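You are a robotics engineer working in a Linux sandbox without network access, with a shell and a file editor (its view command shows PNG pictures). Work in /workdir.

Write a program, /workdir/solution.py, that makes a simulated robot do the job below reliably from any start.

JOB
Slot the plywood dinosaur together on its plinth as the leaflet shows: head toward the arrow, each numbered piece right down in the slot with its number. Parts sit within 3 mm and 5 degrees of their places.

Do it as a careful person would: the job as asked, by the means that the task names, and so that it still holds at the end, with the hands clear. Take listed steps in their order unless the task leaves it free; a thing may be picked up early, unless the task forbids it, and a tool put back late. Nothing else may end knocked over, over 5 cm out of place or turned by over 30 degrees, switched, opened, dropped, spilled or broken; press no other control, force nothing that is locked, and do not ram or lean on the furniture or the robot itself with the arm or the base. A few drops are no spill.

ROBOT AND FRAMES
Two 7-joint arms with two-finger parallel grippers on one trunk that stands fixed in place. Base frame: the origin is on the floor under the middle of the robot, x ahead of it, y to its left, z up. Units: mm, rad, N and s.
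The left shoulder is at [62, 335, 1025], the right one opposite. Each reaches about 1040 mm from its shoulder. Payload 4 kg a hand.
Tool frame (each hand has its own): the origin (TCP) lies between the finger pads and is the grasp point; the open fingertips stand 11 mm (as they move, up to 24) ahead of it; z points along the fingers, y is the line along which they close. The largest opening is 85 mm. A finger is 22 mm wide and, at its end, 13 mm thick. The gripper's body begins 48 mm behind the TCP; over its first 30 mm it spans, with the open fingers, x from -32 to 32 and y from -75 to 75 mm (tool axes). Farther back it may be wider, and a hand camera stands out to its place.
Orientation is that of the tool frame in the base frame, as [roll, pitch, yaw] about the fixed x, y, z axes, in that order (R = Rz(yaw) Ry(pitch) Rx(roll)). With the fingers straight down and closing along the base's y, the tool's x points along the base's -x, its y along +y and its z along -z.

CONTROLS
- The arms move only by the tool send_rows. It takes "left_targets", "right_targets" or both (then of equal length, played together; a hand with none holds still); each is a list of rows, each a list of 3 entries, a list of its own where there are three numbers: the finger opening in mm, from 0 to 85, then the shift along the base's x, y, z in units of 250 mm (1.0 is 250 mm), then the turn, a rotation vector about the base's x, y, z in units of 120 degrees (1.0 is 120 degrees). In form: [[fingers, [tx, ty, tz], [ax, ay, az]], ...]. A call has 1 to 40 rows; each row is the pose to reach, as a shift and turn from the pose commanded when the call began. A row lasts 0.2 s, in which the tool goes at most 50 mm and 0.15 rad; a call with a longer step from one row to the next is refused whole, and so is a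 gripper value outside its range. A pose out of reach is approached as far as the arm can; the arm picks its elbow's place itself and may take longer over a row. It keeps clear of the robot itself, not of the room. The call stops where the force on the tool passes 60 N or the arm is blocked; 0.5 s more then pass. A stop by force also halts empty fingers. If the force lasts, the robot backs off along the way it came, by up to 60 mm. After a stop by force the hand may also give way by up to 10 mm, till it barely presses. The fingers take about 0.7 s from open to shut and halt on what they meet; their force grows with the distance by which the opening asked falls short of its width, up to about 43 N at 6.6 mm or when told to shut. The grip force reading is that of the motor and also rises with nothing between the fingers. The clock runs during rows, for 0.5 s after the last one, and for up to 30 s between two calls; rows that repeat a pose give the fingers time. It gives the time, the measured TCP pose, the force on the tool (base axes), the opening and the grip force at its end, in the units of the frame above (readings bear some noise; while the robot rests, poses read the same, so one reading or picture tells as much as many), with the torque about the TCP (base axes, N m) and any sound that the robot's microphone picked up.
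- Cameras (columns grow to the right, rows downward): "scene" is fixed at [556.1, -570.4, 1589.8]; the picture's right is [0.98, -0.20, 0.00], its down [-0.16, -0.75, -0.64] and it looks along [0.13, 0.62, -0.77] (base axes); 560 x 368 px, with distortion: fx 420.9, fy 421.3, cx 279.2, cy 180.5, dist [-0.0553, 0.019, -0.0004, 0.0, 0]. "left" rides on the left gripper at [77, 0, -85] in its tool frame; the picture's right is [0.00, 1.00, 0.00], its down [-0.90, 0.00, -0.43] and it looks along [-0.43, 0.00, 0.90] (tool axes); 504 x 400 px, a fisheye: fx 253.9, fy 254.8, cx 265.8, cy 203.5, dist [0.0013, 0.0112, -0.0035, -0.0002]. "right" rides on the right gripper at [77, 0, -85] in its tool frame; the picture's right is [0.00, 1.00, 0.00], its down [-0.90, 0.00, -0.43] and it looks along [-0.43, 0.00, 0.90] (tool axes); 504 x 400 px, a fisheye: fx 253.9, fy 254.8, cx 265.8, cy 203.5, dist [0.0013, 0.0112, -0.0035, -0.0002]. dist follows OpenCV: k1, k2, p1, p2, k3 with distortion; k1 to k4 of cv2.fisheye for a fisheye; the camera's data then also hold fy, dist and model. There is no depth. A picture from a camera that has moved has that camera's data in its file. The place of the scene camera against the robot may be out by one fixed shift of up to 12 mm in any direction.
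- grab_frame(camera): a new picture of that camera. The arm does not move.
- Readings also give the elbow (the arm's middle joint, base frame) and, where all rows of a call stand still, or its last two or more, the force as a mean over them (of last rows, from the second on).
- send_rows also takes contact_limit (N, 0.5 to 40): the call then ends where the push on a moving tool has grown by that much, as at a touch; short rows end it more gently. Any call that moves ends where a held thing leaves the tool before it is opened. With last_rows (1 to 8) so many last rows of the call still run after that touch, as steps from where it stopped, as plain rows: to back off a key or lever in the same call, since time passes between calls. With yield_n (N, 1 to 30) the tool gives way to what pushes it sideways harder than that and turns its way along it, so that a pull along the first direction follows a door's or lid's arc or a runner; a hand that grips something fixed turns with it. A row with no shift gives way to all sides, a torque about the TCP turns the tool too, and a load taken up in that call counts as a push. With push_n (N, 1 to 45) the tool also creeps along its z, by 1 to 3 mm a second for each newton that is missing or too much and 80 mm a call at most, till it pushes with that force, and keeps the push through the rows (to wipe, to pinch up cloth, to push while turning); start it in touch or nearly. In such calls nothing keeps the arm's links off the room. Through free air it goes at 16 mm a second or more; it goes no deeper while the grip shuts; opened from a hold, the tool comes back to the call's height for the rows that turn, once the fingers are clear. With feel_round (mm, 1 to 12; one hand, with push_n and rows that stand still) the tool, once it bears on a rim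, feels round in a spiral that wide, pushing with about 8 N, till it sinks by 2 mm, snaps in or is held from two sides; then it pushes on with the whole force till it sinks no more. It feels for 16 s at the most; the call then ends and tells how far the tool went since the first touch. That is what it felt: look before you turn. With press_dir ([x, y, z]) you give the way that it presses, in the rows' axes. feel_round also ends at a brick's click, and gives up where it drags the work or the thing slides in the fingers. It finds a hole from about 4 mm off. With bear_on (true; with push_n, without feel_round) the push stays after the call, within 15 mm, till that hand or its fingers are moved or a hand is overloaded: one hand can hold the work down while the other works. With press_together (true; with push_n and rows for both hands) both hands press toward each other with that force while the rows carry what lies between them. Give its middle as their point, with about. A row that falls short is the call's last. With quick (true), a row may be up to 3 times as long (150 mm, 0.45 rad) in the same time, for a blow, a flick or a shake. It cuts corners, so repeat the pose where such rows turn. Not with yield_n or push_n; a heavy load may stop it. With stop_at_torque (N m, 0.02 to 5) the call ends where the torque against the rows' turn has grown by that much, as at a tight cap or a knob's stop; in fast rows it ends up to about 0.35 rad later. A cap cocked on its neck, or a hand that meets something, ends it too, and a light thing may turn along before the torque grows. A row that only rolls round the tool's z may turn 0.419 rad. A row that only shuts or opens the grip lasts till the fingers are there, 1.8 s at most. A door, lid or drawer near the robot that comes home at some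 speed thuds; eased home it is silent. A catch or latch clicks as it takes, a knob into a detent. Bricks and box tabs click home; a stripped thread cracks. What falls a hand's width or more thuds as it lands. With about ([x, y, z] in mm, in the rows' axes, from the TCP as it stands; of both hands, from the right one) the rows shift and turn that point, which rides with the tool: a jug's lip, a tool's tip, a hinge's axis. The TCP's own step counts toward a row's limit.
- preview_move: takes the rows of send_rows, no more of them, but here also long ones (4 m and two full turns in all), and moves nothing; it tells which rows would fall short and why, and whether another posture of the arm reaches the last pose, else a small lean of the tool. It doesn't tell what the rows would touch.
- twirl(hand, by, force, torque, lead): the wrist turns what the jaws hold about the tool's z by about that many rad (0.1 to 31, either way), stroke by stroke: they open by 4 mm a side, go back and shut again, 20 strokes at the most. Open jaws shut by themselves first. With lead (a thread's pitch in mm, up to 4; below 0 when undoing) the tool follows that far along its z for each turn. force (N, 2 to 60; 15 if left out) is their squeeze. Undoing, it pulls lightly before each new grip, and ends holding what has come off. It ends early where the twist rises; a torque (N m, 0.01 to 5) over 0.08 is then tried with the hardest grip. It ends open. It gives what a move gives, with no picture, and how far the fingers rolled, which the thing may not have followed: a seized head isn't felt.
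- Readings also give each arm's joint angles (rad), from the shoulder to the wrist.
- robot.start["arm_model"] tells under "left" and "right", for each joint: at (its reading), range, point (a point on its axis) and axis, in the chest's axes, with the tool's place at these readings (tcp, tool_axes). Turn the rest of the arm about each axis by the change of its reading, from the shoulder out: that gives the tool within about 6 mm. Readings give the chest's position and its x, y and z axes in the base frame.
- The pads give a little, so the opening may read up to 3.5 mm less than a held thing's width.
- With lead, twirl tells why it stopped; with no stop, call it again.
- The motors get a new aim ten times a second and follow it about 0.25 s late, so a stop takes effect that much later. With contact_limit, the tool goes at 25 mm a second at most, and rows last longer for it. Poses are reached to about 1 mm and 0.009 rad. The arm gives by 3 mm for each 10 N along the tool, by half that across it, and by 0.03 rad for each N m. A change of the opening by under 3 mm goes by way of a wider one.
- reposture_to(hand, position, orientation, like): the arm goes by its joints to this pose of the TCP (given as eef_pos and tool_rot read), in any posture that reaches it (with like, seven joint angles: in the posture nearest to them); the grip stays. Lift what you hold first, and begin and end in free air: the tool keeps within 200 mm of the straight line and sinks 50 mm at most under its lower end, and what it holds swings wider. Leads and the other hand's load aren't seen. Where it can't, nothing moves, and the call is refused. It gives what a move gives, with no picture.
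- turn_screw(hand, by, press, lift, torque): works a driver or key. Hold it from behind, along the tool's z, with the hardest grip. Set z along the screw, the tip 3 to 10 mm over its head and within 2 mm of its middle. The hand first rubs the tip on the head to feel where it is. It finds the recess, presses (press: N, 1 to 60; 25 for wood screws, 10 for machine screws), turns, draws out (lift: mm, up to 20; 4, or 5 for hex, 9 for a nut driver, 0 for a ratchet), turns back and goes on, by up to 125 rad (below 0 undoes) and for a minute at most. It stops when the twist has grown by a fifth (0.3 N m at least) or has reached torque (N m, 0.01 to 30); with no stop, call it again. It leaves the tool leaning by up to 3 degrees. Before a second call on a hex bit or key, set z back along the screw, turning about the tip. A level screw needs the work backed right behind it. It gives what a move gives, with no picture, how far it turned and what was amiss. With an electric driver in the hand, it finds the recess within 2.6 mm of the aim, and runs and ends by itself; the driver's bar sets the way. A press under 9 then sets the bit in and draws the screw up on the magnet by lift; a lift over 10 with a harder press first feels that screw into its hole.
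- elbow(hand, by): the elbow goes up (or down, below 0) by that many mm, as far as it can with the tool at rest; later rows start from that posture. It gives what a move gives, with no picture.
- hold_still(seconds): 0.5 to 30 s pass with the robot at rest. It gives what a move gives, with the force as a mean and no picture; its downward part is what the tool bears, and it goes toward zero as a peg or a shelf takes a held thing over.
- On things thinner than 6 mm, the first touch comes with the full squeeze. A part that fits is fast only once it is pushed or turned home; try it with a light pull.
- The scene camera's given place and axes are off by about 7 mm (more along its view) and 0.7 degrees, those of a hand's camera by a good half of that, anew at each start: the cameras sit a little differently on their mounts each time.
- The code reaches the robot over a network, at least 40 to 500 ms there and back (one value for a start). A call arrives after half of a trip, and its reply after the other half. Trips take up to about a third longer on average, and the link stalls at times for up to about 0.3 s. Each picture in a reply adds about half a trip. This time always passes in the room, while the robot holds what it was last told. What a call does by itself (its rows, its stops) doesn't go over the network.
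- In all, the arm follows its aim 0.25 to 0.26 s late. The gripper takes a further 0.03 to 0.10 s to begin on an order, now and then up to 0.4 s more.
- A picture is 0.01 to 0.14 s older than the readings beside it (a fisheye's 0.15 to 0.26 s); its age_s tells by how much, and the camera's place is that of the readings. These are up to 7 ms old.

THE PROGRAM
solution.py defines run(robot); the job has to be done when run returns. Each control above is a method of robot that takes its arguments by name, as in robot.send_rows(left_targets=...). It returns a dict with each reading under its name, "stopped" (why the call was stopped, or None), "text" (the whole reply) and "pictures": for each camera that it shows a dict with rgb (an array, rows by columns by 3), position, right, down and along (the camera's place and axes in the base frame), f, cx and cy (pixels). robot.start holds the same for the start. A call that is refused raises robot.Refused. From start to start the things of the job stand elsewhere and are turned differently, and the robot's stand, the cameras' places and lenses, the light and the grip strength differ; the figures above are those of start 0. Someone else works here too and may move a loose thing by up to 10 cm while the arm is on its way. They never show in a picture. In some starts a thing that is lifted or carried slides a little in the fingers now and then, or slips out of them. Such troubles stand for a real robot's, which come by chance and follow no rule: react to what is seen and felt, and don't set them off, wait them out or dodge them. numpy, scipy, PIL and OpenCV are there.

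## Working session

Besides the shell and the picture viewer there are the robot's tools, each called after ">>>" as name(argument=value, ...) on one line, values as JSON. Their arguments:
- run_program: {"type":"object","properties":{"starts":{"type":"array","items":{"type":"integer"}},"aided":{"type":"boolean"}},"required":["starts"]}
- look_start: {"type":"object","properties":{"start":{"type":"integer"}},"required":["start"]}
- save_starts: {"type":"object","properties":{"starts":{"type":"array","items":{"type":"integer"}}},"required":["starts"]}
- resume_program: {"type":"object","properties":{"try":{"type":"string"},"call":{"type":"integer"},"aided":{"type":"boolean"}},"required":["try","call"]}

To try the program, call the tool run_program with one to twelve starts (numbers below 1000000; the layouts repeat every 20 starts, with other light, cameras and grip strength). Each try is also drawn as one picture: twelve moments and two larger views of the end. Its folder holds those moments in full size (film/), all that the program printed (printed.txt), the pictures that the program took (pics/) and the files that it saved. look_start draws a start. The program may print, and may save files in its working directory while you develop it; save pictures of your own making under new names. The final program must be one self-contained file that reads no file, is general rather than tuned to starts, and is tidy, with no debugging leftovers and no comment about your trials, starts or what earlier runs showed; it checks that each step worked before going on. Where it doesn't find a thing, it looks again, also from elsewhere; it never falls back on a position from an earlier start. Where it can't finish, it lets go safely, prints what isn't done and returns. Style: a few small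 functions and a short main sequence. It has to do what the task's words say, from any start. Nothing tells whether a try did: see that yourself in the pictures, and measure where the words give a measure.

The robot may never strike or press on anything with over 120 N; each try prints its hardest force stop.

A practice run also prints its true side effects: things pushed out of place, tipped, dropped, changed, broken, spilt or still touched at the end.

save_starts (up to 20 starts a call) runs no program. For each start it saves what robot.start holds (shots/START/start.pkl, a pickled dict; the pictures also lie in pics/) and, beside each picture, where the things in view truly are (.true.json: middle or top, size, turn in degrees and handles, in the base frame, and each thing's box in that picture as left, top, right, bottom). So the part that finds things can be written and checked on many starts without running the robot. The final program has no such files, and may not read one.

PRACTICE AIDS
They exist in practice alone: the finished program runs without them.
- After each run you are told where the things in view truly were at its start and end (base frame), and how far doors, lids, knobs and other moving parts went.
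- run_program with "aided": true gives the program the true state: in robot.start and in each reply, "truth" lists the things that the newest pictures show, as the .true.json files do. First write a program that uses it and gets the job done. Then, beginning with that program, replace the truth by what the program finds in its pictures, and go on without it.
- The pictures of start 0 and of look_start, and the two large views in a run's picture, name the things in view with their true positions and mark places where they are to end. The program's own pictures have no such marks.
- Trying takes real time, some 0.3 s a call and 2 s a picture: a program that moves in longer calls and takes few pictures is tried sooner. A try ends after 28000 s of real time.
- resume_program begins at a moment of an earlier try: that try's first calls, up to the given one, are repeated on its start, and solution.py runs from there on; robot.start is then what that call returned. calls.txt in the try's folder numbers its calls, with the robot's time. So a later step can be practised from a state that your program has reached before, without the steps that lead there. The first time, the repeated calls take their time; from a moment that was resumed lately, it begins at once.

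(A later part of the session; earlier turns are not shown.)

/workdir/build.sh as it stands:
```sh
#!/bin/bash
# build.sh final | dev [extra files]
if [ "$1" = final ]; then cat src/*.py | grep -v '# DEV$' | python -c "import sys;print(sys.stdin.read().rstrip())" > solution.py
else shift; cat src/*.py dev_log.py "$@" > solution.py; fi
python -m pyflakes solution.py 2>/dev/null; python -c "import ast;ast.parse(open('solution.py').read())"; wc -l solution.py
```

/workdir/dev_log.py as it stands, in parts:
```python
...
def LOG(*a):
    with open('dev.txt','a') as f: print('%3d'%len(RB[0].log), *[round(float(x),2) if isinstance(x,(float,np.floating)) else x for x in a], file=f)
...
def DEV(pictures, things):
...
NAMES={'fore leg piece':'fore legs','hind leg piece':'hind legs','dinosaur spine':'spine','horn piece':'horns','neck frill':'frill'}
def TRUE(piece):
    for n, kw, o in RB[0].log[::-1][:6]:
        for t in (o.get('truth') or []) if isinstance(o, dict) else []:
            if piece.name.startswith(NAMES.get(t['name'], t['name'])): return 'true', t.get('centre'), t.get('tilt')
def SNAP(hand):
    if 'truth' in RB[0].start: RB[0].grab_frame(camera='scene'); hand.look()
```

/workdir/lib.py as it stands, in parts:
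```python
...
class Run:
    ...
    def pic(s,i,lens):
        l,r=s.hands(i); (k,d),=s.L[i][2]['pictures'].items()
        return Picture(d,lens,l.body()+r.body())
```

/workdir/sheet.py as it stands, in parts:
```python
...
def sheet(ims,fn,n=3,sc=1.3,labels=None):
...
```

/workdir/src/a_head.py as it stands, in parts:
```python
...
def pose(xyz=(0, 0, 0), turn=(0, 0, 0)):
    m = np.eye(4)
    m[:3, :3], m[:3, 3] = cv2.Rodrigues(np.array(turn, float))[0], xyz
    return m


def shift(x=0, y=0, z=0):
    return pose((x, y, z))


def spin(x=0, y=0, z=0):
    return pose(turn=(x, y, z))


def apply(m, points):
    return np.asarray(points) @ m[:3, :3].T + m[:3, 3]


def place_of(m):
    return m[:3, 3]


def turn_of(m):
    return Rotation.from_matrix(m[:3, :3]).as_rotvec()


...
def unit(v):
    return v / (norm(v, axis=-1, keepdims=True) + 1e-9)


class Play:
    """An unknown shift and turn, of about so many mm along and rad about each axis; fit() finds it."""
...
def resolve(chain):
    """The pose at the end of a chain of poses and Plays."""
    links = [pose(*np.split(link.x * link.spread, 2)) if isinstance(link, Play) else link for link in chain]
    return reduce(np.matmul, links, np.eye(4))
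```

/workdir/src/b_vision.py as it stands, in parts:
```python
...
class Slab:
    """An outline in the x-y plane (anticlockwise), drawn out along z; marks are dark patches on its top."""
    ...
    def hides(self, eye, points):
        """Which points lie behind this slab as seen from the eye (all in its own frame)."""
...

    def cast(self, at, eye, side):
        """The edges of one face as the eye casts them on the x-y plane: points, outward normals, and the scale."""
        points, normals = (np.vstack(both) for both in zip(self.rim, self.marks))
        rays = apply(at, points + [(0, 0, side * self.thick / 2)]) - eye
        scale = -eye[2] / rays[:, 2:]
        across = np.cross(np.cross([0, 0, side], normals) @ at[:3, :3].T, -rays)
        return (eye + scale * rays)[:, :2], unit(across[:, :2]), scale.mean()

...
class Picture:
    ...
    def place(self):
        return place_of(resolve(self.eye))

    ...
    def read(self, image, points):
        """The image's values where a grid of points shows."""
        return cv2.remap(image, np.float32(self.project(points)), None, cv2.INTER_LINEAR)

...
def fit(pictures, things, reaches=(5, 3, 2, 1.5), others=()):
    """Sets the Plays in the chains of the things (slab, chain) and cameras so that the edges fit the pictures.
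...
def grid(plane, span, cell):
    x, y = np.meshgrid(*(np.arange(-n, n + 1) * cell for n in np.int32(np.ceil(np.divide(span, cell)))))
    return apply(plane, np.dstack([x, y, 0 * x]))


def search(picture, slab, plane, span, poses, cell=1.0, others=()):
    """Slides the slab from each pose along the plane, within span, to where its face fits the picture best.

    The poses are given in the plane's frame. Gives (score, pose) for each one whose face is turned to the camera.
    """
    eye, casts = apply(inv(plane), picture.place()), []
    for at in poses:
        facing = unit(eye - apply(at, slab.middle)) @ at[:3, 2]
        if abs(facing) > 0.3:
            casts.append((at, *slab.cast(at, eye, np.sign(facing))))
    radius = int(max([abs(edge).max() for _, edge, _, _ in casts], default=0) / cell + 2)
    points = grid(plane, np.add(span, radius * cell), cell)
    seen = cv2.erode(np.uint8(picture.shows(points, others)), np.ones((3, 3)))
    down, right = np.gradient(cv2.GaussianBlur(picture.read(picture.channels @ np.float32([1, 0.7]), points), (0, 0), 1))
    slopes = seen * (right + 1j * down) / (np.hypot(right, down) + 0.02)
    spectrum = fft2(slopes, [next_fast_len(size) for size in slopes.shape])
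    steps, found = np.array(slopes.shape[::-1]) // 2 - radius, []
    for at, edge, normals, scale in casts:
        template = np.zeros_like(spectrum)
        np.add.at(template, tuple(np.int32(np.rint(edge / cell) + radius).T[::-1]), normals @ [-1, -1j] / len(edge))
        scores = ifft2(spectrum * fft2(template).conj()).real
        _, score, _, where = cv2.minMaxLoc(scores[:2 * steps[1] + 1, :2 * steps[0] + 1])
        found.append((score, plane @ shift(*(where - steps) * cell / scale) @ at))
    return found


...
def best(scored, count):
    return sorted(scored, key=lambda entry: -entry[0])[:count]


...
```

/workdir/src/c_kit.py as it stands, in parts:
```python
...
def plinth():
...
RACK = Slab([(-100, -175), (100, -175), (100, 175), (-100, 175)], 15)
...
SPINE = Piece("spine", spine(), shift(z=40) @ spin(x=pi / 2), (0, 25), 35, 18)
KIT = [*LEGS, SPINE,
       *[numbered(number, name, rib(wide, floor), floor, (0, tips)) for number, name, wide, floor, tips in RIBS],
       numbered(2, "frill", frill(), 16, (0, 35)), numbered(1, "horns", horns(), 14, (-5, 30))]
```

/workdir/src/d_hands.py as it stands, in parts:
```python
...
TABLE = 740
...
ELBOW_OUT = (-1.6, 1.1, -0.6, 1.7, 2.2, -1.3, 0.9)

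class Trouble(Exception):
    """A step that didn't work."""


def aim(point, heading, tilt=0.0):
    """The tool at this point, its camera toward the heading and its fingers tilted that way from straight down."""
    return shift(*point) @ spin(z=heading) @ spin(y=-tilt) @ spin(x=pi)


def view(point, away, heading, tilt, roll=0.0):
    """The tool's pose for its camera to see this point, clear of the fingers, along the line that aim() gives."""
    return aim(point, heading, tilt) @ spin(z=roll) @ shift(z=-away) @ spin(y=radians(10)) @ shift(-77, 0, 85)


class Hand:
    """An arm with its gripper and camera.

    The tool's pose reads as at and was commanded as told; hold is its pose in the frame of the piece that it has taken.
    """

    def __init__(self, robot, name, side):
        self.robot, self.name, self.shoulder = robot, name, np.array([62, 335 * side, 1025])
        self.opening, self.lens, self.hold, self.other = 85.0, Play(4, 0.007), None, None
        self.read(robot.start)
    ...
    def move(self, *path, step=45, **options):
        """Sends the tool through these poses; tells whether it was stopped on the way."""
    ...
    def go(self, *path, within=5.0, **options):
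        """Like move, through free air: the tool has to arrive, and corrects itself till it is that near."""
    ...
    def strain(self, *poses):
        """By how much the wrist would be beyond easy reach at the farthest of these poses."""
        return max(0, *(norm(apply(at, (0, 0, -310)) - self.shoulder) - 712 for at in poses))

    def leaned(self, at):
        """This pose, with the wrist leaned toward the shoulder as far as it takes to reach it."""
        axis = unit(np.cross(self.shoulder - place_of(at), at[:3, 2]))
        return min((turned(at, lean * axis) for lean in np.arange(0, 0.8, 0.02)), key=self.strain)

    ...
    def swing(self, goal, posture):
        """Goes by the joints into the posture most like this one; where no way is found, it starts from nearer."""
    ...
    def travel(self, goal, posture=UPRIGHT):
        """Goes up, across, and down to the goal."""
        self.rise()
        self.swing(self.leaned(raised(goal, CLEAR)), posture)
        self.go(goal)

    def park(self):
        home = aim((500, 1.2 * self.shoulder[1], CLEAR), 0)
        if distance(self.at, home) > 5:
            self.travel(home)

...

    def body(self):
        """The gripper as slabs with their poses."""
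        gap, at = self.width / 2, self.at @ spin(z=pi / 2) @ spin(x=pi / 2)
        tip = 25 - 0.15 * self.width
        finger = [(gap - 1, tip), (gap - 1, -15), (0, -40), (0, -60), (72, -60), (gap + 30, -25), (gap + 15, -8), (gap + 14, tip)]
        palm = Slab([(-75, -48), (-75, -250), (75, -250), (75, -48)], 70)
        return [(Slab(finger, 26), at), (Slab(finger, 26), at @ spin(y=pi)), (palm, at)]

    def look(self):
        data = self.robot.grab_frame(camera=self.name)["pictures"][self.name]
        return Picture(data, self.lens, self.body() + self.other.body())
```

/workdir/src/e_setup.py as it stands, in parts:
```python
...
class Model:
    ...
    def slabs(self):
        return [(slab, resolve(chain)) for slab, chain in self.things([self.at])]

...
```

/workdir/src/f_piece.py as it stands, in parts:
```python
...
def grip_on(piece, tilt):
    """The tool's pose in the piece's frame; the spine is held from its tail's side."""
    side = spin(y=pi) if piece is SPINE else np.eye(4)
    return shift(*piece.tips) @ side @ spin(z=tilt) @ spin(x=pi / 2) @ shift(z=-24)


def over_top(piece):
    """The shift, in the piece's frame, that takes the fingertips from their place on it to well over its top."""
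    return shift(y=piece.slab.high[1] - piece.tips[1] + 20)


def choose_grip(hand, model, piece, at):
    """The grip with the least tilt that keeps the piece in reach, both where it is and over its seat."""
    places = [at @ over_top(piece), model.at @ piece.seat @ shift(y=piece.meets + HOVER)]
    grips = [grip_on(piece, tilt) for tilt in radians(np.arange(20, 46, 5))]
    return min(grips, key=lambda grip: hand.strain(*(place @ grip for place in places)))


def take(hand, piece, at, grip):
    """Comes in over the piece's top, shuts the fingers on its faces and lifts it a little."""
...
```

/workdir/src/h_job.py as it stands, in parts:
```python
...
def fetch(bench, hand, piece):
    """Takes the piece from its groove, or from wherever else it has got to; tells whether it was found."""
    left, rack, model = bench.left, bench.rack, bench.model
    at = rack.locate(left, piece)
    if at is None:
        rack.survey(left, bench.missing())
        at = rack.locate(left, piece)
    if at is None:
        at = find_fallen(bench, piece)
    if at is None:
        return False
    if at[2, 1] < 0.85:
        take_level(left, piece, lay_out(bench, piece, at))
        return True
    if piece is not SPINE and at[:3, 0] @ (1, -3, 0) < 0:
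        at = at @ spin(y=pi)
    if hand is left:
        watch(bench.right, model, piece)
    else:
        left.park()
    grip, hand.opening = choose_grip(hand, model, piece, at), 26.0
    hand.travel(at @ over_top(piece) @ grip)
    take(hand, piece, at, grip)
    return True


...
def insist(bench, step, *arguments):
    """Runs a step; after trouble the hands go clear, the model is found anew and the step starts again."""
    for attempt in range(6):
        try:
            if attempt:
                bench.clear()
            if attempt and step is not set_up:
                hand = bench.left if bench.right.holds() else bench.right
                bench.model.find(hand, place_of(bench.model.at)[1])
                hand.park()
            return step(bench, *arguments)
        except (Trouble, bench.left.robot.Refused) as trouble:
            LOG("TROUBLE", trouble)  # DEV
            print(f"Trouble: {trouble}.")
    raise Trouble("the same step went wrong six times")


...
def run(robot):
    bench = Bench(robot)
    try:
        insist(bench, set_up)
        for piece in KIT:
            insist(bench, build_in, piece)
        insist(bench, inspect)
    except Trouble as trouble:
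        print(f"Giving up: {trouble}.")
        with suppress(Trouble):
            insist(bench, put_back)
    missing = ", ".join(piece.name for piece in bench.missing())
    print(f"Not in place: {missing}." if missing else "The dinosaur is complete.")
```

View /workdir/v/a.png

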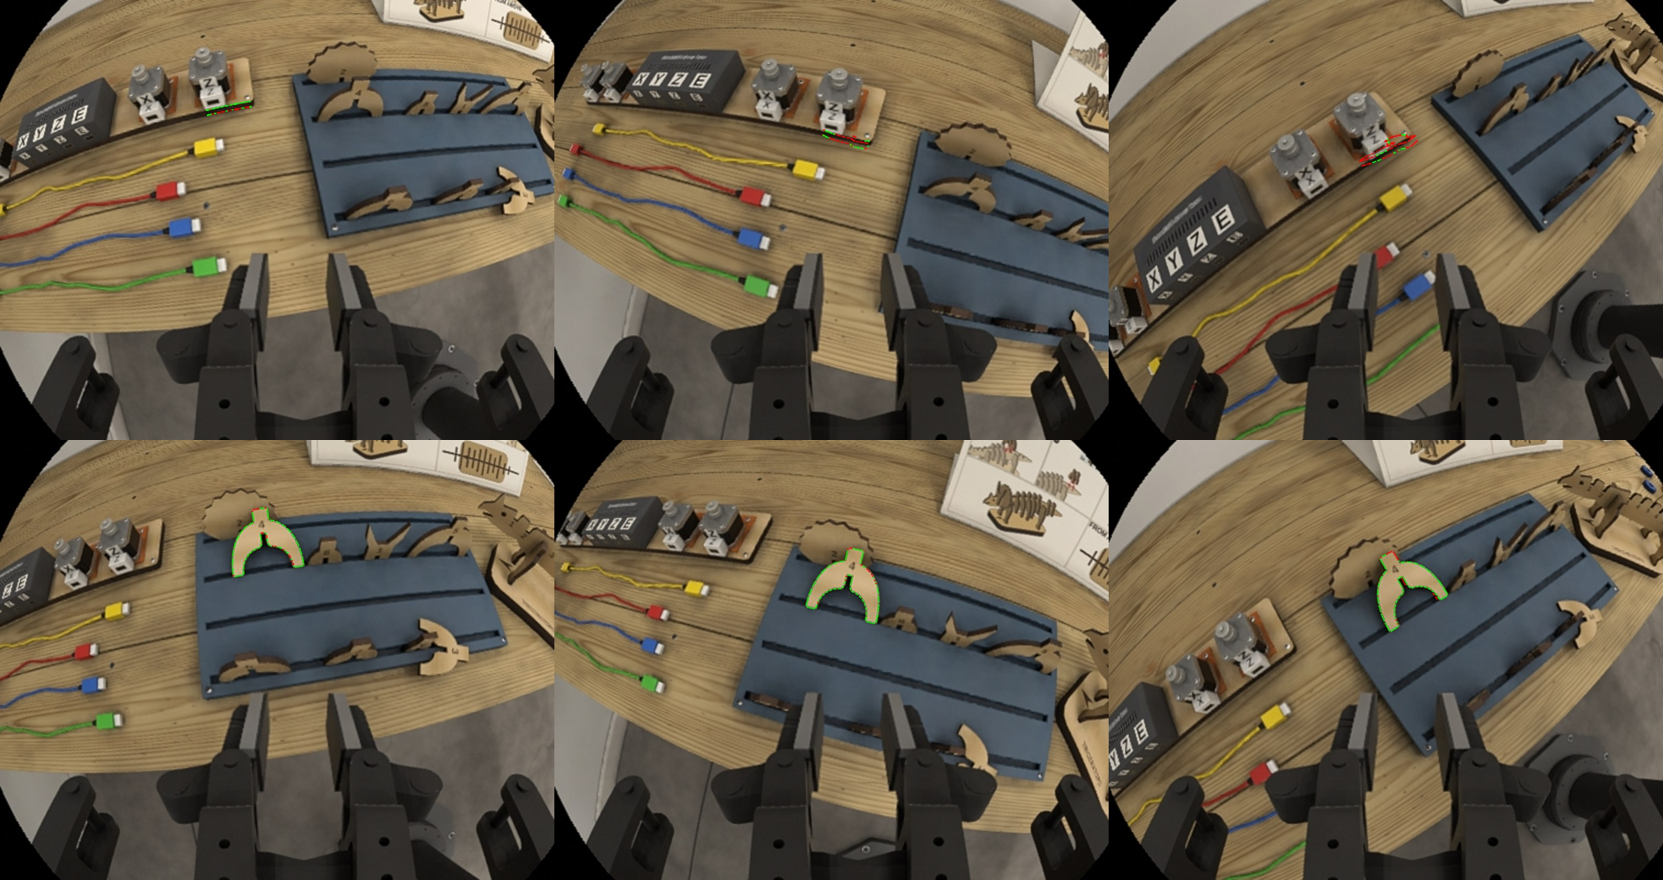

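```bash
cd /workdir; cat > src/g_fallen.py <<'EOF'
# ---------------------------------------------------------------- a fallen piece

def resting(slab, turn):
    """The slab turned this way, with its middle over the origin and its lowest corner just above it."""
    at = turn @ shift(*-slab.middle)
    return shift(z=3 - apply(at, slab.outline @ np.eye(2, 3))[:, 2].min()) @ at


def settle(pictures, slab, at, others):
    """Fits the slab from this pose, free to move every way; gives the share (none if seen edge-on) and its pose."""
    chain = [at @ shift(*slab.middle), Play(5, 0.1), shift(*-slab.middle)]
    share, at = fit(pictures, [(slab, chain)], (6, 4, 4, 3, 2, 1.5), others)[0], resolve(chain)
    return share * (np.mean([abs(slab.facing(at, picture.place())) for picture in pictures]) > 0.3), at


def tumble(picture, slab, point, others):
    """Searches round this point for the slab, however it may rest there; gives the best share and its pose."""
    guesses, size = [shift(*point) @ shift(*-slab.middle)], norm(slab.high - slab.middle) ** 0.5
    for count, spread, span, cell, keep in [(6000, 1, 65, 0.5, 8), (200, 0.1, 12, 0.25, 1)]:
        changes, found = spread * Rotation.random(count, 0).as_rotvec(), []
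        for at in guesses:
            plane, turn = shift(*apply(at, slab.middle)[:2], TABLE + 8), spin(*turn_of(at))
            poses = [resting(slab, spin(*change) @ turn) for change in changes]
            found += best(search(picture, slab, plane, (span, span), poses, cell * size, others), keep)
        guesses = [at for _, at in found]
    return best([settle([picture], slab, at, others) for at in guesses], 1)[0]


def look_down(bench, y, inward, tilt=25, x=640):
    """A picture of the table from the nearer hand, with its line of sight turned inward by so many degrees."""
    hand = bench.left if y > 0 else bench.right
    hand.other.park()
    hand.opening = 85.0
    hand.travel(hand.leaned(view((x, y, TABLE), 310, radians(inward) * -np.sign(hand.shoulder[1]), radians(tilt))))
    return hand.look()


def find_fallen(bench, slab, others):
    """Searches the table strip by strip, from two sides; a find has to hold in two more pictures."""
    for inward, y in product((25, 85), place_of(bench.rack.at)[1] + np.array([0, -120, -240, 120, -360, 240])):
        picture = look_down(bench, y, inward)
        share, at = best([tumble(picture, slab, (x, y, TABLE), others) for x in (560, 670, 780)], 1)[0]
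        LOG("  tumble", y, inward, share, apply(at, slab.middle), at[2, :3])  # DEV
        if share > 0.3:
            pictures = [look_down(bench, apply(at, slab.middle)[1], inward + turn) for turn in (-25, 35)]
            share, at = settle([picture, *pictures], slab, at, others)
            DEV([picture, *pictures], [(slab, [at])])  # DEV
            LOG("  FOUND?", share, apply(at, slab.middle), at[2, :3], TRUE(slab))  # DEV
            if share > 0.35:
                return at


def table_edge(bench, y):
    """The x at which the table's wood begins."""
    picture, points = look_down(bench, y, 0, 0, 520), grid(shift(490, y, TABLE), (60, 40), 0.5)
    return points[0, np.argmax(np.gradient(picture.read(picture.channels[..., 1], points).mean(0))), 0]


def obstacles(bench, slabs):
    """Points on the edges of these slabs, and just under the tops of the table, the rack and the plinth."""
    last = place_of(slabs[-1][1])
    tops = [grid(shift(*last[:2], TABLE), (130, 130), 5), grid(bench.rack.at, RACK.high[:2], 5), grid(bench.model.at, (90, 50), 5)]
    return np.vstack([apply(at, slab.rim[0]) for slab, at in slabs] + [top.reshape(-1, 3) - (0, 0, 3) for top in tops])


def has_room(at, opening, points):
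    """Whether the gripper and its camera pass all these points on their way in to this pose."""
    parts, ahead = [*gripper(at, opening), (CAMERA, at @ spin(x=pi / 2))], apply(at, (0, 0, 3000))
    return not any(part.hides(apply(inv(place), ahead), apply(inv(place), points)).any() for part, place in parts)


def pinches(slab):
    """Ways to take the slab between two opposite edges, from over its back: (width, the tool's pose in its frame)."""
    for (a, out_a), (b, out_b) in product(list(zip(*slab.rim))[::2], repeat=2):
        width, (dx, dy, _) = norm(b - a), unit(b - a)
        if 8 < width < 72 and min(unit(a - b) @ out_a, unit(b - a) @ out_b) > 0.97:
            for offset, lean in product((-8, 0, 8), (-0.5, -0.25, 0, 0.25, 0.5)):
                yield width, pose((a + b) / 2, (0, 0, np.arctan2(dy, dx) - pi / 2)) @ spin(y=lean) @ shift(offset, 0, 3 - fingertip(width))


def choose_pinch(bench, slab, at, goal, points):
    """The hand, width and pinch that take the slab from its pose to the goal most easily, and have room."""
    def effort(option):
        hand, (width, pinch) = option
        camera, _, fingers = (at @ pinch)[:3, :3].T
        return (3 * hand.strain(at @ pinch, goal @ pinch) + 200 * fingers[2] + 0.2 * width
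                + 0.3 * norm(place_of(pinch)[:2] - slab.middle[:2]) - 3 * camera @ unit(place_of(at) - hand.shoulder))

    for hand, (width, pinch) in sorted(product((bench.left, bench.right), pinches(slab)), key=effort):
        if has_room(at @ pinch, width + 14, points) and has_room(at @ pinch, width + 4, points):
            return hand, width, pinch
    raise Trouble("the fallen piece lies where the fingers can't get hold of it")


def lay_out(bench, piece, at, points):
    """Picks a lying piece up by its edges and lays it down with its top out over the table's edge; gives its pose."""
    goal = aim((table_edge(bench, 160) + 5 + piece.slab.balance, 160, TABLE + 3), -pi / 2)
    hand, width, pinch = choose_pinch(bench, piece.slab, at, goal, points)
    LOG("  pinch", hand.name, width, "edge", place_of(goal)[0] - 5 - piece.slab.balance, (at @ pinch)[:3, 2], pinch[:3, 2], apply(pinch, (0, 0, 21)), hand.strain(at @ pinch, goal @ pinch))  # DEV
    hand.other.park()
    hand.opening = width + 14
    hand.travel(at @ pinch @ shift(z=-80))
    hand.go(at @ pinch @ shift(z=-10), step=8, contact_limit=6, within=1.5)
    hand.move(at @ pinch, step=4, contact_limit=6)
    hand.grip(0)
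    LOG("  pinched", hand.width, place_of(inv(at @ pinch) @ hand.at), hand.force)  # DEV
    SNAP(hand)  # DEV
    if abs(hand.width - width) > 5:
        hand.grip(width + 14)
        raise Trouble(f"the fingers missed the {piece.name}")
    hand.go(hand.told @ shift(z=-40), step=10)
    hand.travel(shift(z=10) @ goal @ pinch)
    hand.go(shift(z=5) @ goal @ pinch, within=1.5)
    hand.move(goal @ pinch, step=3, contact_limit=4)
    LOG("  laid", hand.width, place_of(inv(goal @ pinch) @ hand.at), hand.force)  # DEV
    hand.grip(width + 10)
    hand.park()
    SNAP(hand)  # DEV
    LOG("  lies", apply(goal, piece.slab.middle), TRUE(piece.slab))  # DEV
    return goal


def take_level(hand, piece, at):
    """Takes the piece at the table's edge by its faces, with the tool level and the fingers clear of the table."""
    grip = shift(y=max(0, piece.slab.balance + 15 - piece.tips[1])) @ grip_on(piece, radians(42))
    away, hand.opening = shift(-20, 400, 250) @ at @ grip, 26.0
    hand.swing(away, ELBOW_OUT)
    try:
        hand.go(at @ over_top(piece) @ grip)
        take(hand, piece, at, grip)
    finally:
        hand.move(shift(x=-40) @ hand.told, away)


def recover(bench, hand, piece):
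    """Takes up a piece that is in no groove, as it stands or by way of the table's edge; tells whether it was found."""
    others = bench.model.slabs()[1:] + [(other.slab, at) for other, at in bench.rack.spots.items() if other is not piece]
    found = find_fallen(bench, piece.slab, others)
    if found is None:
        return False
    points = obstacles(bench, [*others, (piece.slab, found)])
    faces = [found] if piece is SPINE else [found, found @ spin(y=pi)]
    hand.other.park()
    for at in faces:
        grip, hand.opening = choose_grip(hand, bench.model, piece, at), 26.0
        if (at @ grip)[2, 2] < -0.6 and hand.strain(at @ grip) < 15 and has_room(at @ grip, hand.opening, points):
            hand.travel(at @ over_top(piece) @ grip)
            take(hand, piece, at, grip)
            break
    else:
        if piece is SPINE:
            raise Trouble("the spine has fallen over")
        take_level(hand, piece, lay_out(bench, piece, min(faces, key=lambda at: at[2, 2]), points))
    hand.park()
    return True


EOF
cat > sub.py <<'EOF'
def sub(f,a,b):
    s=open(f).read(); assert s.count(a)==1,(f,a,s.count(a)); open(f,'w').write(s.replace(a,b))
EOF
python - <<'EOF'
from sub import sub
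sub('src/h_job.py','''    if at is None:
        at = find_fallen(bench, piece)
    if at is None:
        return False
    if at[2, 1] < 0.85:
        take_level(left, piece, lay_out(bench, piece, at))
        return True
    if piece is not SPINE and at[:3, 0] @ (1, -3, 0) < 0:
        at = at @ spin(y=pi)
''','''    if at is None:
        return recover(bench, hand, piece)
''')
s=open('src/d_hands.py').read()
old=s[s.index('    def body(self):'):s.index('    def look(self):')]
sub('src/d_hands.py',old,'')
sub('src/d_hands.py','self.body() + self.other.body()','gripper(self.at, self.width) + gripper(self.other.at, self.other.width)')
sub('src/d_hands.py','class Hand:\n','''def fingertip(width):
    """How far the fingertips stand ahead of the TCP at this opening."""
    return (57 ** 2 - (width / 2 - 6) ** 2) ** 0.5 - 32.7


def gripper(at, width):
    """The gripper as slabs with their poses, a little larger than it is."""
    gap, tip, at = width / 2, fingertip(width), at @ spin(z=pi / 2) @ spin(x=pi / 2)
    finger = Slab([(gap - 1, tip), (gap - 1, -15), (0, -40), (0, -60), (72, -60), (gap + 30, -25), (gap + 15, -8), (gap + 14, tip)], 26)
    return [(finger, at), (finger, at @ spin(y=pi)), (PALM, at)]


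class Hand:
''')
sub('src/d_hands.py','\n\n\nclass Trouble','''
PALM = Slab([(-75, -48), (-75, -250), (75, -250), (75, -48)], 70)
CAMERA = Slab([(30, -72), (30, -130), (100, -130), (100, -72)], 100)


class Trouble''')
sub('src/b_vision.py','''    def cast(self, at, eye, side):''','''    def facing(self, at, eye):
        """How squarely the eye sees the front (1) or the back (-1)."""
        return unit(eye - apply(at, self.middle)) @ at[:3, 2]

    def cast(self, at, eye, side):''')
sub('src/b_vision.py','facing = unit(eye - apply(at, slab.middle)) @ at[:3, 2]','facing = slab.facing(at, eye)')
sub('lib.py','l.body()+r.body()','gripper(l.at,l.width)+gripper(r.at,r.width)')
sub('dev_log.py','def TRUE(piece):\n','def TRUE(slab):\n    piece = next(p for p in KIT if p.slab is slab)\n')
sub('dev_slip.py',"    insist(bench, set_up)\n","    insist(bench, set_up)\n")
EOF
cat > t6.py <<'EOF'
from lib import *
import time
ims=[]
for p in KIT:
    if p is SPINE: continue
    t=time.time(); P=list(pinches(p.slab)); pts=np.vstack([p.slab.rim[0],grid(shift(0,30,6),(100,100),5).reshape(-1,3)])
    ok=[(w,g) for w,g in P if has_room(g,w+14,pts) and has_room(g,w+4,pts)]
    print(p.name,len(P),len(ok),round(time.time()-t,1))
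    im=np.full((330,330,3),255,np.uint8); f=lambda q:tuple(np.int32([165+3*q[0],300-3*q[1]]))
    cv2.polylines(im,[np.array([f(q) for q in p.slab.outline])],1,(0,0,0))
    for w,g in ok:
        z=fingertip(w)-3; cv2.line(im,f(apply(g,(0,-w/2,z))),f(apply(g,(0,w/2,z))),(255,0,0))
    ims.append(im)
sheet(ims,'v/a.png',4,1)
EOF
python t6.py
```

```text
fore legs 3630 1176 19.8
hind legs 2190 442 11.4
shoulder rib (3) 1140 444 6.2
chest rib (4) 990 156 4.3
belly rib (5) 1170 244 5.4
flank rib (6) 1470 544 7.7
loin rib (7) 1200 326 5.0
large tail bone (8) 1320 382 5.4
small tail bone (9) 1050 366 4.6
frill (2) 2190 802 12.0
horns (1) 1980 676 9.5
```

View /workdir/v/a.png

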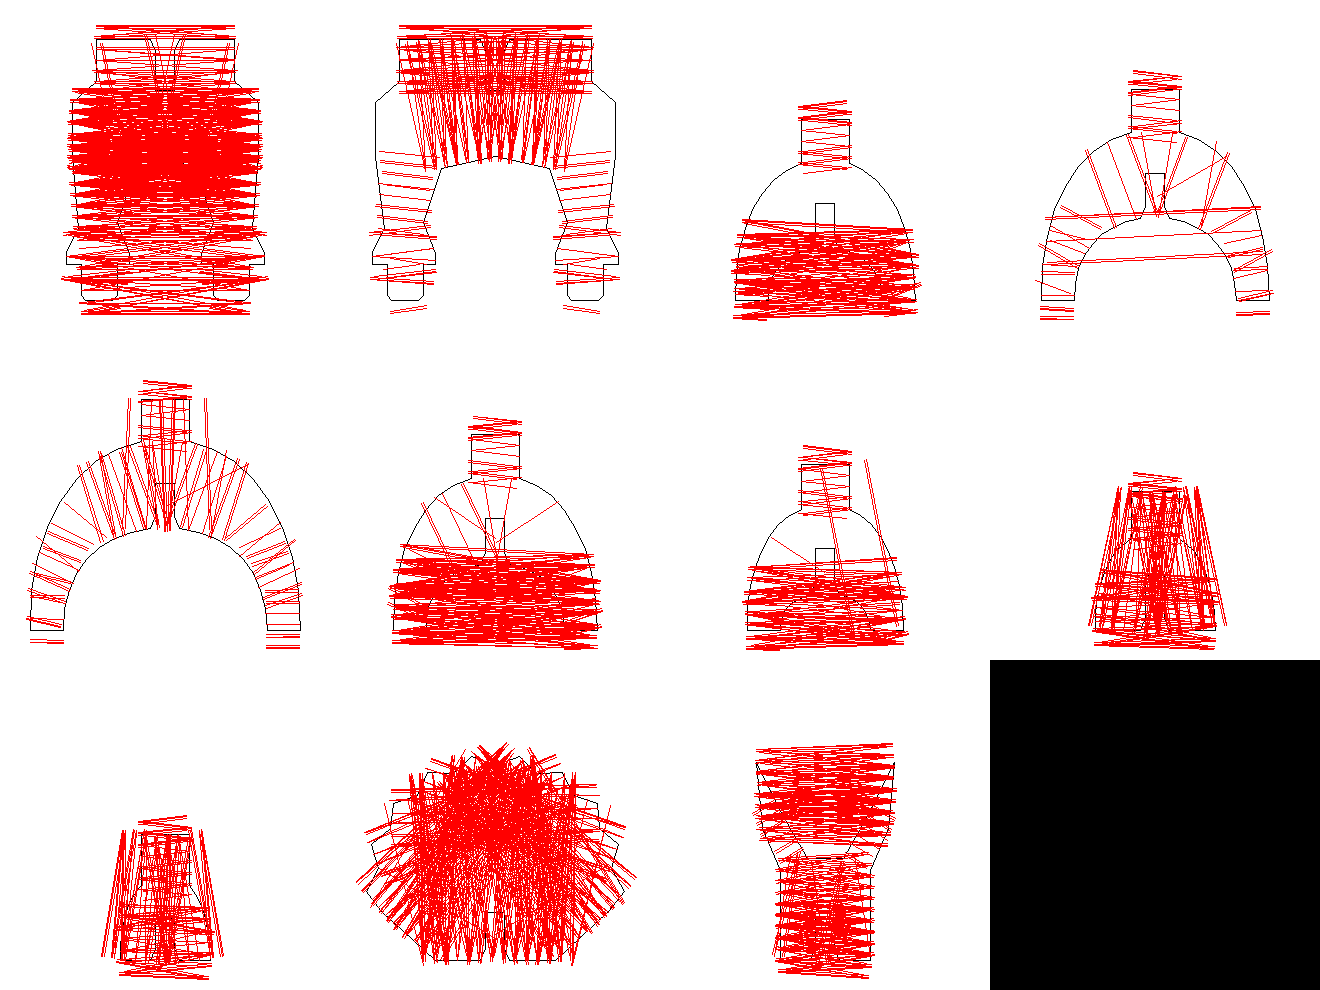

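```bash
cd /workdir; python - <<'EOF'
from sub import sub
s=open('src/g_fallen.py').read()
old=s[s.index('def pinches'):s.index('def lay_out')]
sub('src/g_fallen.py',old,'''def pinches(slab):
    """Ways to take the slab between two opposite edges, from over its back: (flaw, width, the tool's pose on it)."""
    for (a, out_a), (b, out_b) in product(list(zip(*slab.rim))[::2], repeat=2):
        width, way, middle = norm(b - a), unit(b - a), (a + b) / 2
        skew = 1 - min(-way @ out_a, way @ out_b)
        if 8 < width < 72 and skew < 0.03:
            jaws = pose(middle, (0, 0, np.arctan2(-way[0], way[1])))
            for offset, lean in product((-8, 0, 8), (-0.5, -0.25, 0, 0.25, 0.5)):
                flaw = 600 * skew + abs(offset) + 0.2 * width + 0.3 * norm(middle - slab.middle)
                yield flaw, width, jaws @ spin(y=lean) @ shift(offset, 0, 3 - fingertip(width))


def choose_pinch(bench, slab, at, goal, points):
    """The hand, width and pinch that take the slab from its pose to the goal most easily, and have room."""
    def effort(option):
        hand, (flaw, _, pinch) = option
        camera, _, fingers = (at @ pinch)[:3, :3].T
        return flaw + 3 * hand.strain(at @ pinch, goal @ pinch) + 200 * fingers[2] - 3 * camera[0]

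    for hand, (_, width, pinch) in sorted(product((bench.left, bench.right), pinches(slab)), key=effort):
        if has_room(at @ pinch, width + 14, points) and has_room(at @ pinch, width + 4, points):
            return hand, width, pinch
    raise Trouble("the fallen piece lies where the fingers can't get hold of it")


''')
EOF
./build.sh dev dev_slip.py; sed -i 's/for attempt in range(6):/for attempt in range(3):/' solution.py
cat > rec.sh <<'EOF'
for d in "$@"; do echo == $d; sed -n '/DROP/,$p' runs/$d/dev.txt | grep -E "DROP|FOUND|pinch|laid|lies|TROUBLE|FAILED|check|STOP|REFUSED|left |right " | grep -v "TROUBLE dropped" | sed 's/hand out of reach, approached as far as the arm can//' | cut -c1-150 | awk '!/!/ || !seen[$3 $9 $10 $11]++'; done
EOF
chmod +x rec.sh
```

```text
1181 solution.py
```

>>> run_program(starts=[0,1,2], aided=true)

```text
start 0: the program ran to its end; ended at 3068 s after 1342 calls; force stops 0; side effects: tri rib4 on the floor; picture: runs/024_start0/film.png
truly, at the start (base frame, mm): model plinth middle [697.0, -93.0, 749.0], turned 154.0 degrees; fore leg piece middle [755.0, 179.0, 790.0], turned -90.0 degrees; hind leg piece middle [755.0, 67.0, 790.0], turned -90.0 degrees; dinosaur spine middle [643.0, 175.0, 772.0], turned -90.0 degrees; horn piece middle [699.0, 146.0, 779.0], turned -90.0 degrees; neck frill middle [755.0, 293.0, 780.0], turned -90.0 degrees; shoulder rib middle [587.0, 59.0, 776.0], turned -90.0 degrees; chest rib middle [699.0, 297.0, 781.0], turned -90.0 degrees; belly rib middle [699.0, 61.0, 785.0], turned -90.0 degrees; flank rib middle [587.0, 297.0, 778.0], turned -90.0 degrees; loin rib middle [587.0, 205.0, 773.0], turned -90.0 degrees; large tail bone middle [699.0, 207.0,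 769.0], turned -90.0 degrees; small tail bone middle [587.0, 133.0, 767.0], turned -90.0 degrees; green plug middle [562.0, 466.0, 746.0], turned 180.0 degrees; blue plug middle [605.0, 488.0, 746.0], turned 180.0 degrees; red plug middle [648.0, 502.0, 746.0], turned 180.0 degrees
truly, at the end (base frame, mm): model plinth middle [621.0, -112.0, 749.0], turned -136.0 degrees; fore leg piece middle [667.0, -68.0, 789.0], turned -46.0 degrees; hind leg piece middle [576.0, -155.0, 789.0], turned -46.0 degrees; dinosaur spine middle [621.0, -113.0, 824.0], turned -136.0 degrees; horn piece middle [506.0, 162.0, 743.0], turned -94.0 degrees; neck frill middle [684.0, -52.0, 842.0], turned 134.0 degrees; shoulder rib middle [652.0, -83.0, 830.0], turned 134.0 degrees; chest rib middle [637.0, -97.0, 828.0], turned 134.0 degrees; belly rib middle [622.0, -112.0, 826.0], turned 134.0 degrees; loin rib middle [591.0, -141.0, 833.0], turned -46.0 degrees; large tail bone middle [559.0, -172.0, 826.0], turned -47.0 degrees; small tail bone middle [543.0, -187.0, 821.0], turned -46.0 degrees; planet gear middle [596.0, -430.0, 747.0], turned -90.0 degrees; green plug middle [562.0, 466.0, 746.0], turned 180.0 degrees; planet gear middle [681.0, -435.0, 747.0], turned -83.0 degrees; ring gear middle [611.0, -550.0, 747.0], turned -90.0 degrees
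Trouble: dropped.
Trouble: dropped.
Trouble: the left hand didn't get across.
Trouble: dropped.
Trouble: dropped.
Trouble: the model or the flank rib (6) isn't where it should be.
Trouble: the model or the flank rib (6) isn't where it should be.
Trouble: dropped.
Trouble: dropped.
Trouble: the left hand didn't get across.
Trouble: dropped.
Trouble: dropped.
Trouble: the left hand didn't get across.
Trouble: dropped.
Trouble: the left hand didn't get to its place.
Trouble: the left hand didn't get to its place.

start 1: the program ran to its end; ended at 2860 s after 1040 calls; force stops 0; side effects: tri rib3 on the floor; picture: runs/024_start1/film.png
truly, at the start (base frame, mm): model plinth middle [671.0, -275.0, 749.0], turned -45.0 degrees; fore leg piece middle [755.0, 79.0, 790.0], turned -90.0 degrees; hind leg piece middle [755.0, -33.0, 790.0], turned -90.0 degrees; dinosaur spine middle [643.0, 75.0, 772.0], turned -90.0 degrees; horn piece middle [699.0, 46.0, 779.0], turned -90.0 degrees; neck frill middle [755.0, 193.0, 780.0], turned -90.0 degrees; shoulder rib middle [587.0, -41.0, 776.0], turned -90.0 degrees; chest rib middle [699.0, 197.0, 781.0], turned -90.0 degrees; belly rib middle [699.0, -39.0, 785.0], turned -90.0 degrees; flank rib middle [587.0, 197.0, 778.0], turned -90.0 degrees; loin rib middle [587.0, 105.0, 773.0], turned -90.0 degrees; large tail bone middle [699.0, 107.0, 769.0], turned -90.0 degrees; small tail bone middle [587.0, 33.0, 767.0], turned -90.0 degrees; planet gear middle [596.0, -530.0, 747.0], turned -90.0 degrees; green plug middle [562.0, 366.0, 746.0], turned 180.0 degrees; planet gear middle [681.0, -535.0, 747.0], turned -83.0 degrees
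truly, at the end (base frame, mm): model plinth middle [624.0, -219.0, 749.0], turned -128.0 degrees; fore leg piece middle [662.0, -170.0, 789.0], turned -38.0 degrees; hind leg piece middle [585.0, -269.0, 789.0], turned -38.0 degrees; dinosaur spine middle [623.0, -220.0, 824.0], turned -128.0 degrees; horn piece middle [699.0, 46.0, 779.0], turned -90.0 degrees; neck frill middle [755.0, 193.0, 780.0], turned -90.0 degrees; shoulder rib middle [650.0, -186.0, 830.0], turned -38.0 degrees; chest rib middle [637.0, -203.0, 828.0], turned 142.0 degrees; belly rib middle [566.0, 95.0, 3.0], turned 124.0 degrees; flank rib middle [611.0, -236.0, 831.0], turned 142.0 degrees; loin rib middle [632.0, 329.0, 759.0], turned 77.0 degrees; large tail bone middle [699.0, 107.0, 769.0], turned -90.0 degrees; small tail bone middle [590.0, 32.0, 767.0], turned -90.0 degrees; planet gear middle [596.0, -530.0, 747.0], turned -90.0 degrees; planet gear middle [681.0, -535.0, 747.0], turned -83.0 degrees; planet gear middle [721.0, -620.0, 747.0], turned -76.0 degrees
Trouble: dropped.
Trouble: dropped.
Trouble: the left hand didn't get across.
Trouble: dropped.
Trouble: the fingers missed the belly rib (5).
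Trouble: the model or the belly rib (5) isn't where it should be.
Trouble: dropped.
Trouble: dropped.
Trouble: the model or the loin rib (7) isn't where it should be.
Trouble: the model or the loin rib (7) isn't where it should be.

start 2: the program ran to its end; ended at 2880 s after 1009 calls; force stops 0; side effects: tri rib1 on the floor; picture: runs/024_start2/film.png
truly, at the start (base frame, mm): model plinth middle [706.0, -144.0, 749.0], turned 62.0 degrees; fore leg piece middle [755.0, 229.0, 790.0], turned -90.0 degrees; hind leg piece middle [755.0, 117.0, 790.0], turned -90.0 degrees; dinosaur spine middle [643.0, 225.0, 772.0], turned -90.0 degrees; horn piece middle [699.0, 196.0, 779.0], turned -90.0 degrees; neck frill middle [755.0, 343.0, 780.0], turned -90.0 degrees; shoulder rib middle [587.0, 109.0, 776.0], turned -90.0 degrees; chest rib middle [699.0, 347.0, 781.0], turned -90.0 degrees; belly rib middle [699.0, 111.0, 785.0], turned -90.0 degrees; flank rib middle [587.0, 347.0, 778.0], turned -90.0 degrees; loin rib middle [587.0, 255.0, 773.0], turned -90.0 degrees; large tail bone middle [699.0, 257.0, 769.0], turned -90.0 degrees; small tail bone middle [587.0, 183.0, 767.0], turned -90.0 degrees; planet gear middle [596.0, -380.0, 747.0], turned -90.0 degrees; planet gear middle [681.0, -385.0, 747.0], turned -83.0 degrees; green plug middle [562.0, 516.0, 746.0], turned 180.0 degrees
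truly, at the end (base frame, mm): model plinth middle [624.0, -63.0, 749.0], turned -136.0 degrees; fore leg piece middle [669.0, -19.0, 789.0], turned -46.0 degrees; hind leg piece middle [579.0, -107.0, 789.0], turned -46.0 degrees; dinosaur spine middle [623.0, -64.0, 824.0], turned -136.0 degrees; horn piece middle [699.0, 196.0, 779.0], turned -90.0 degrees; neck frill middle [761.0, 344.0, 780.0], turned -90.0 degrees; chest rib middle [639.0, -48.0, 828.0], turned 134.0 degrees; belly rib middle [624.0, -63.0, 826.0], turned 135.0 degrees; flank rib middle [563.0, 506.0, 772.0], turned 96.0 degrees; loin rib middle [587.0, 255.0, 773.0], turned -90.0 degrees; large tail bone middle [699.0, 256.0, 769.0], turned -90.0 degrees; small tail bone middle [587.0, 183.0, 767.0], turned -90.0 degrees; planet gear middle [596.0, -380.0, 747.0], turned -90.0 degrees; planet gear middle [681.0, -385.0, 747.0], turned -83.0 degrees; planet gear middle [721.0, -470.0, 747.0], turned -76.0 degrees; ring gear middle [611.0, -500.0, 747.0], turned -90.0 degrees
Trouble: dropped.
Trouble: the model or the shoulder rib (3) isn't where it should be.
Trouble: the model or the shoulder rib (3) isn't where it should be.
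Trouble: dropped.
Trouble: the left hand didn't get across.
Trouble: dropped.
Trouble: dropped.
Trouble: the model or the flank rib (6) isn't where it should be.
Trouble: the model or the flank rib (6) isn't where it should be.
```

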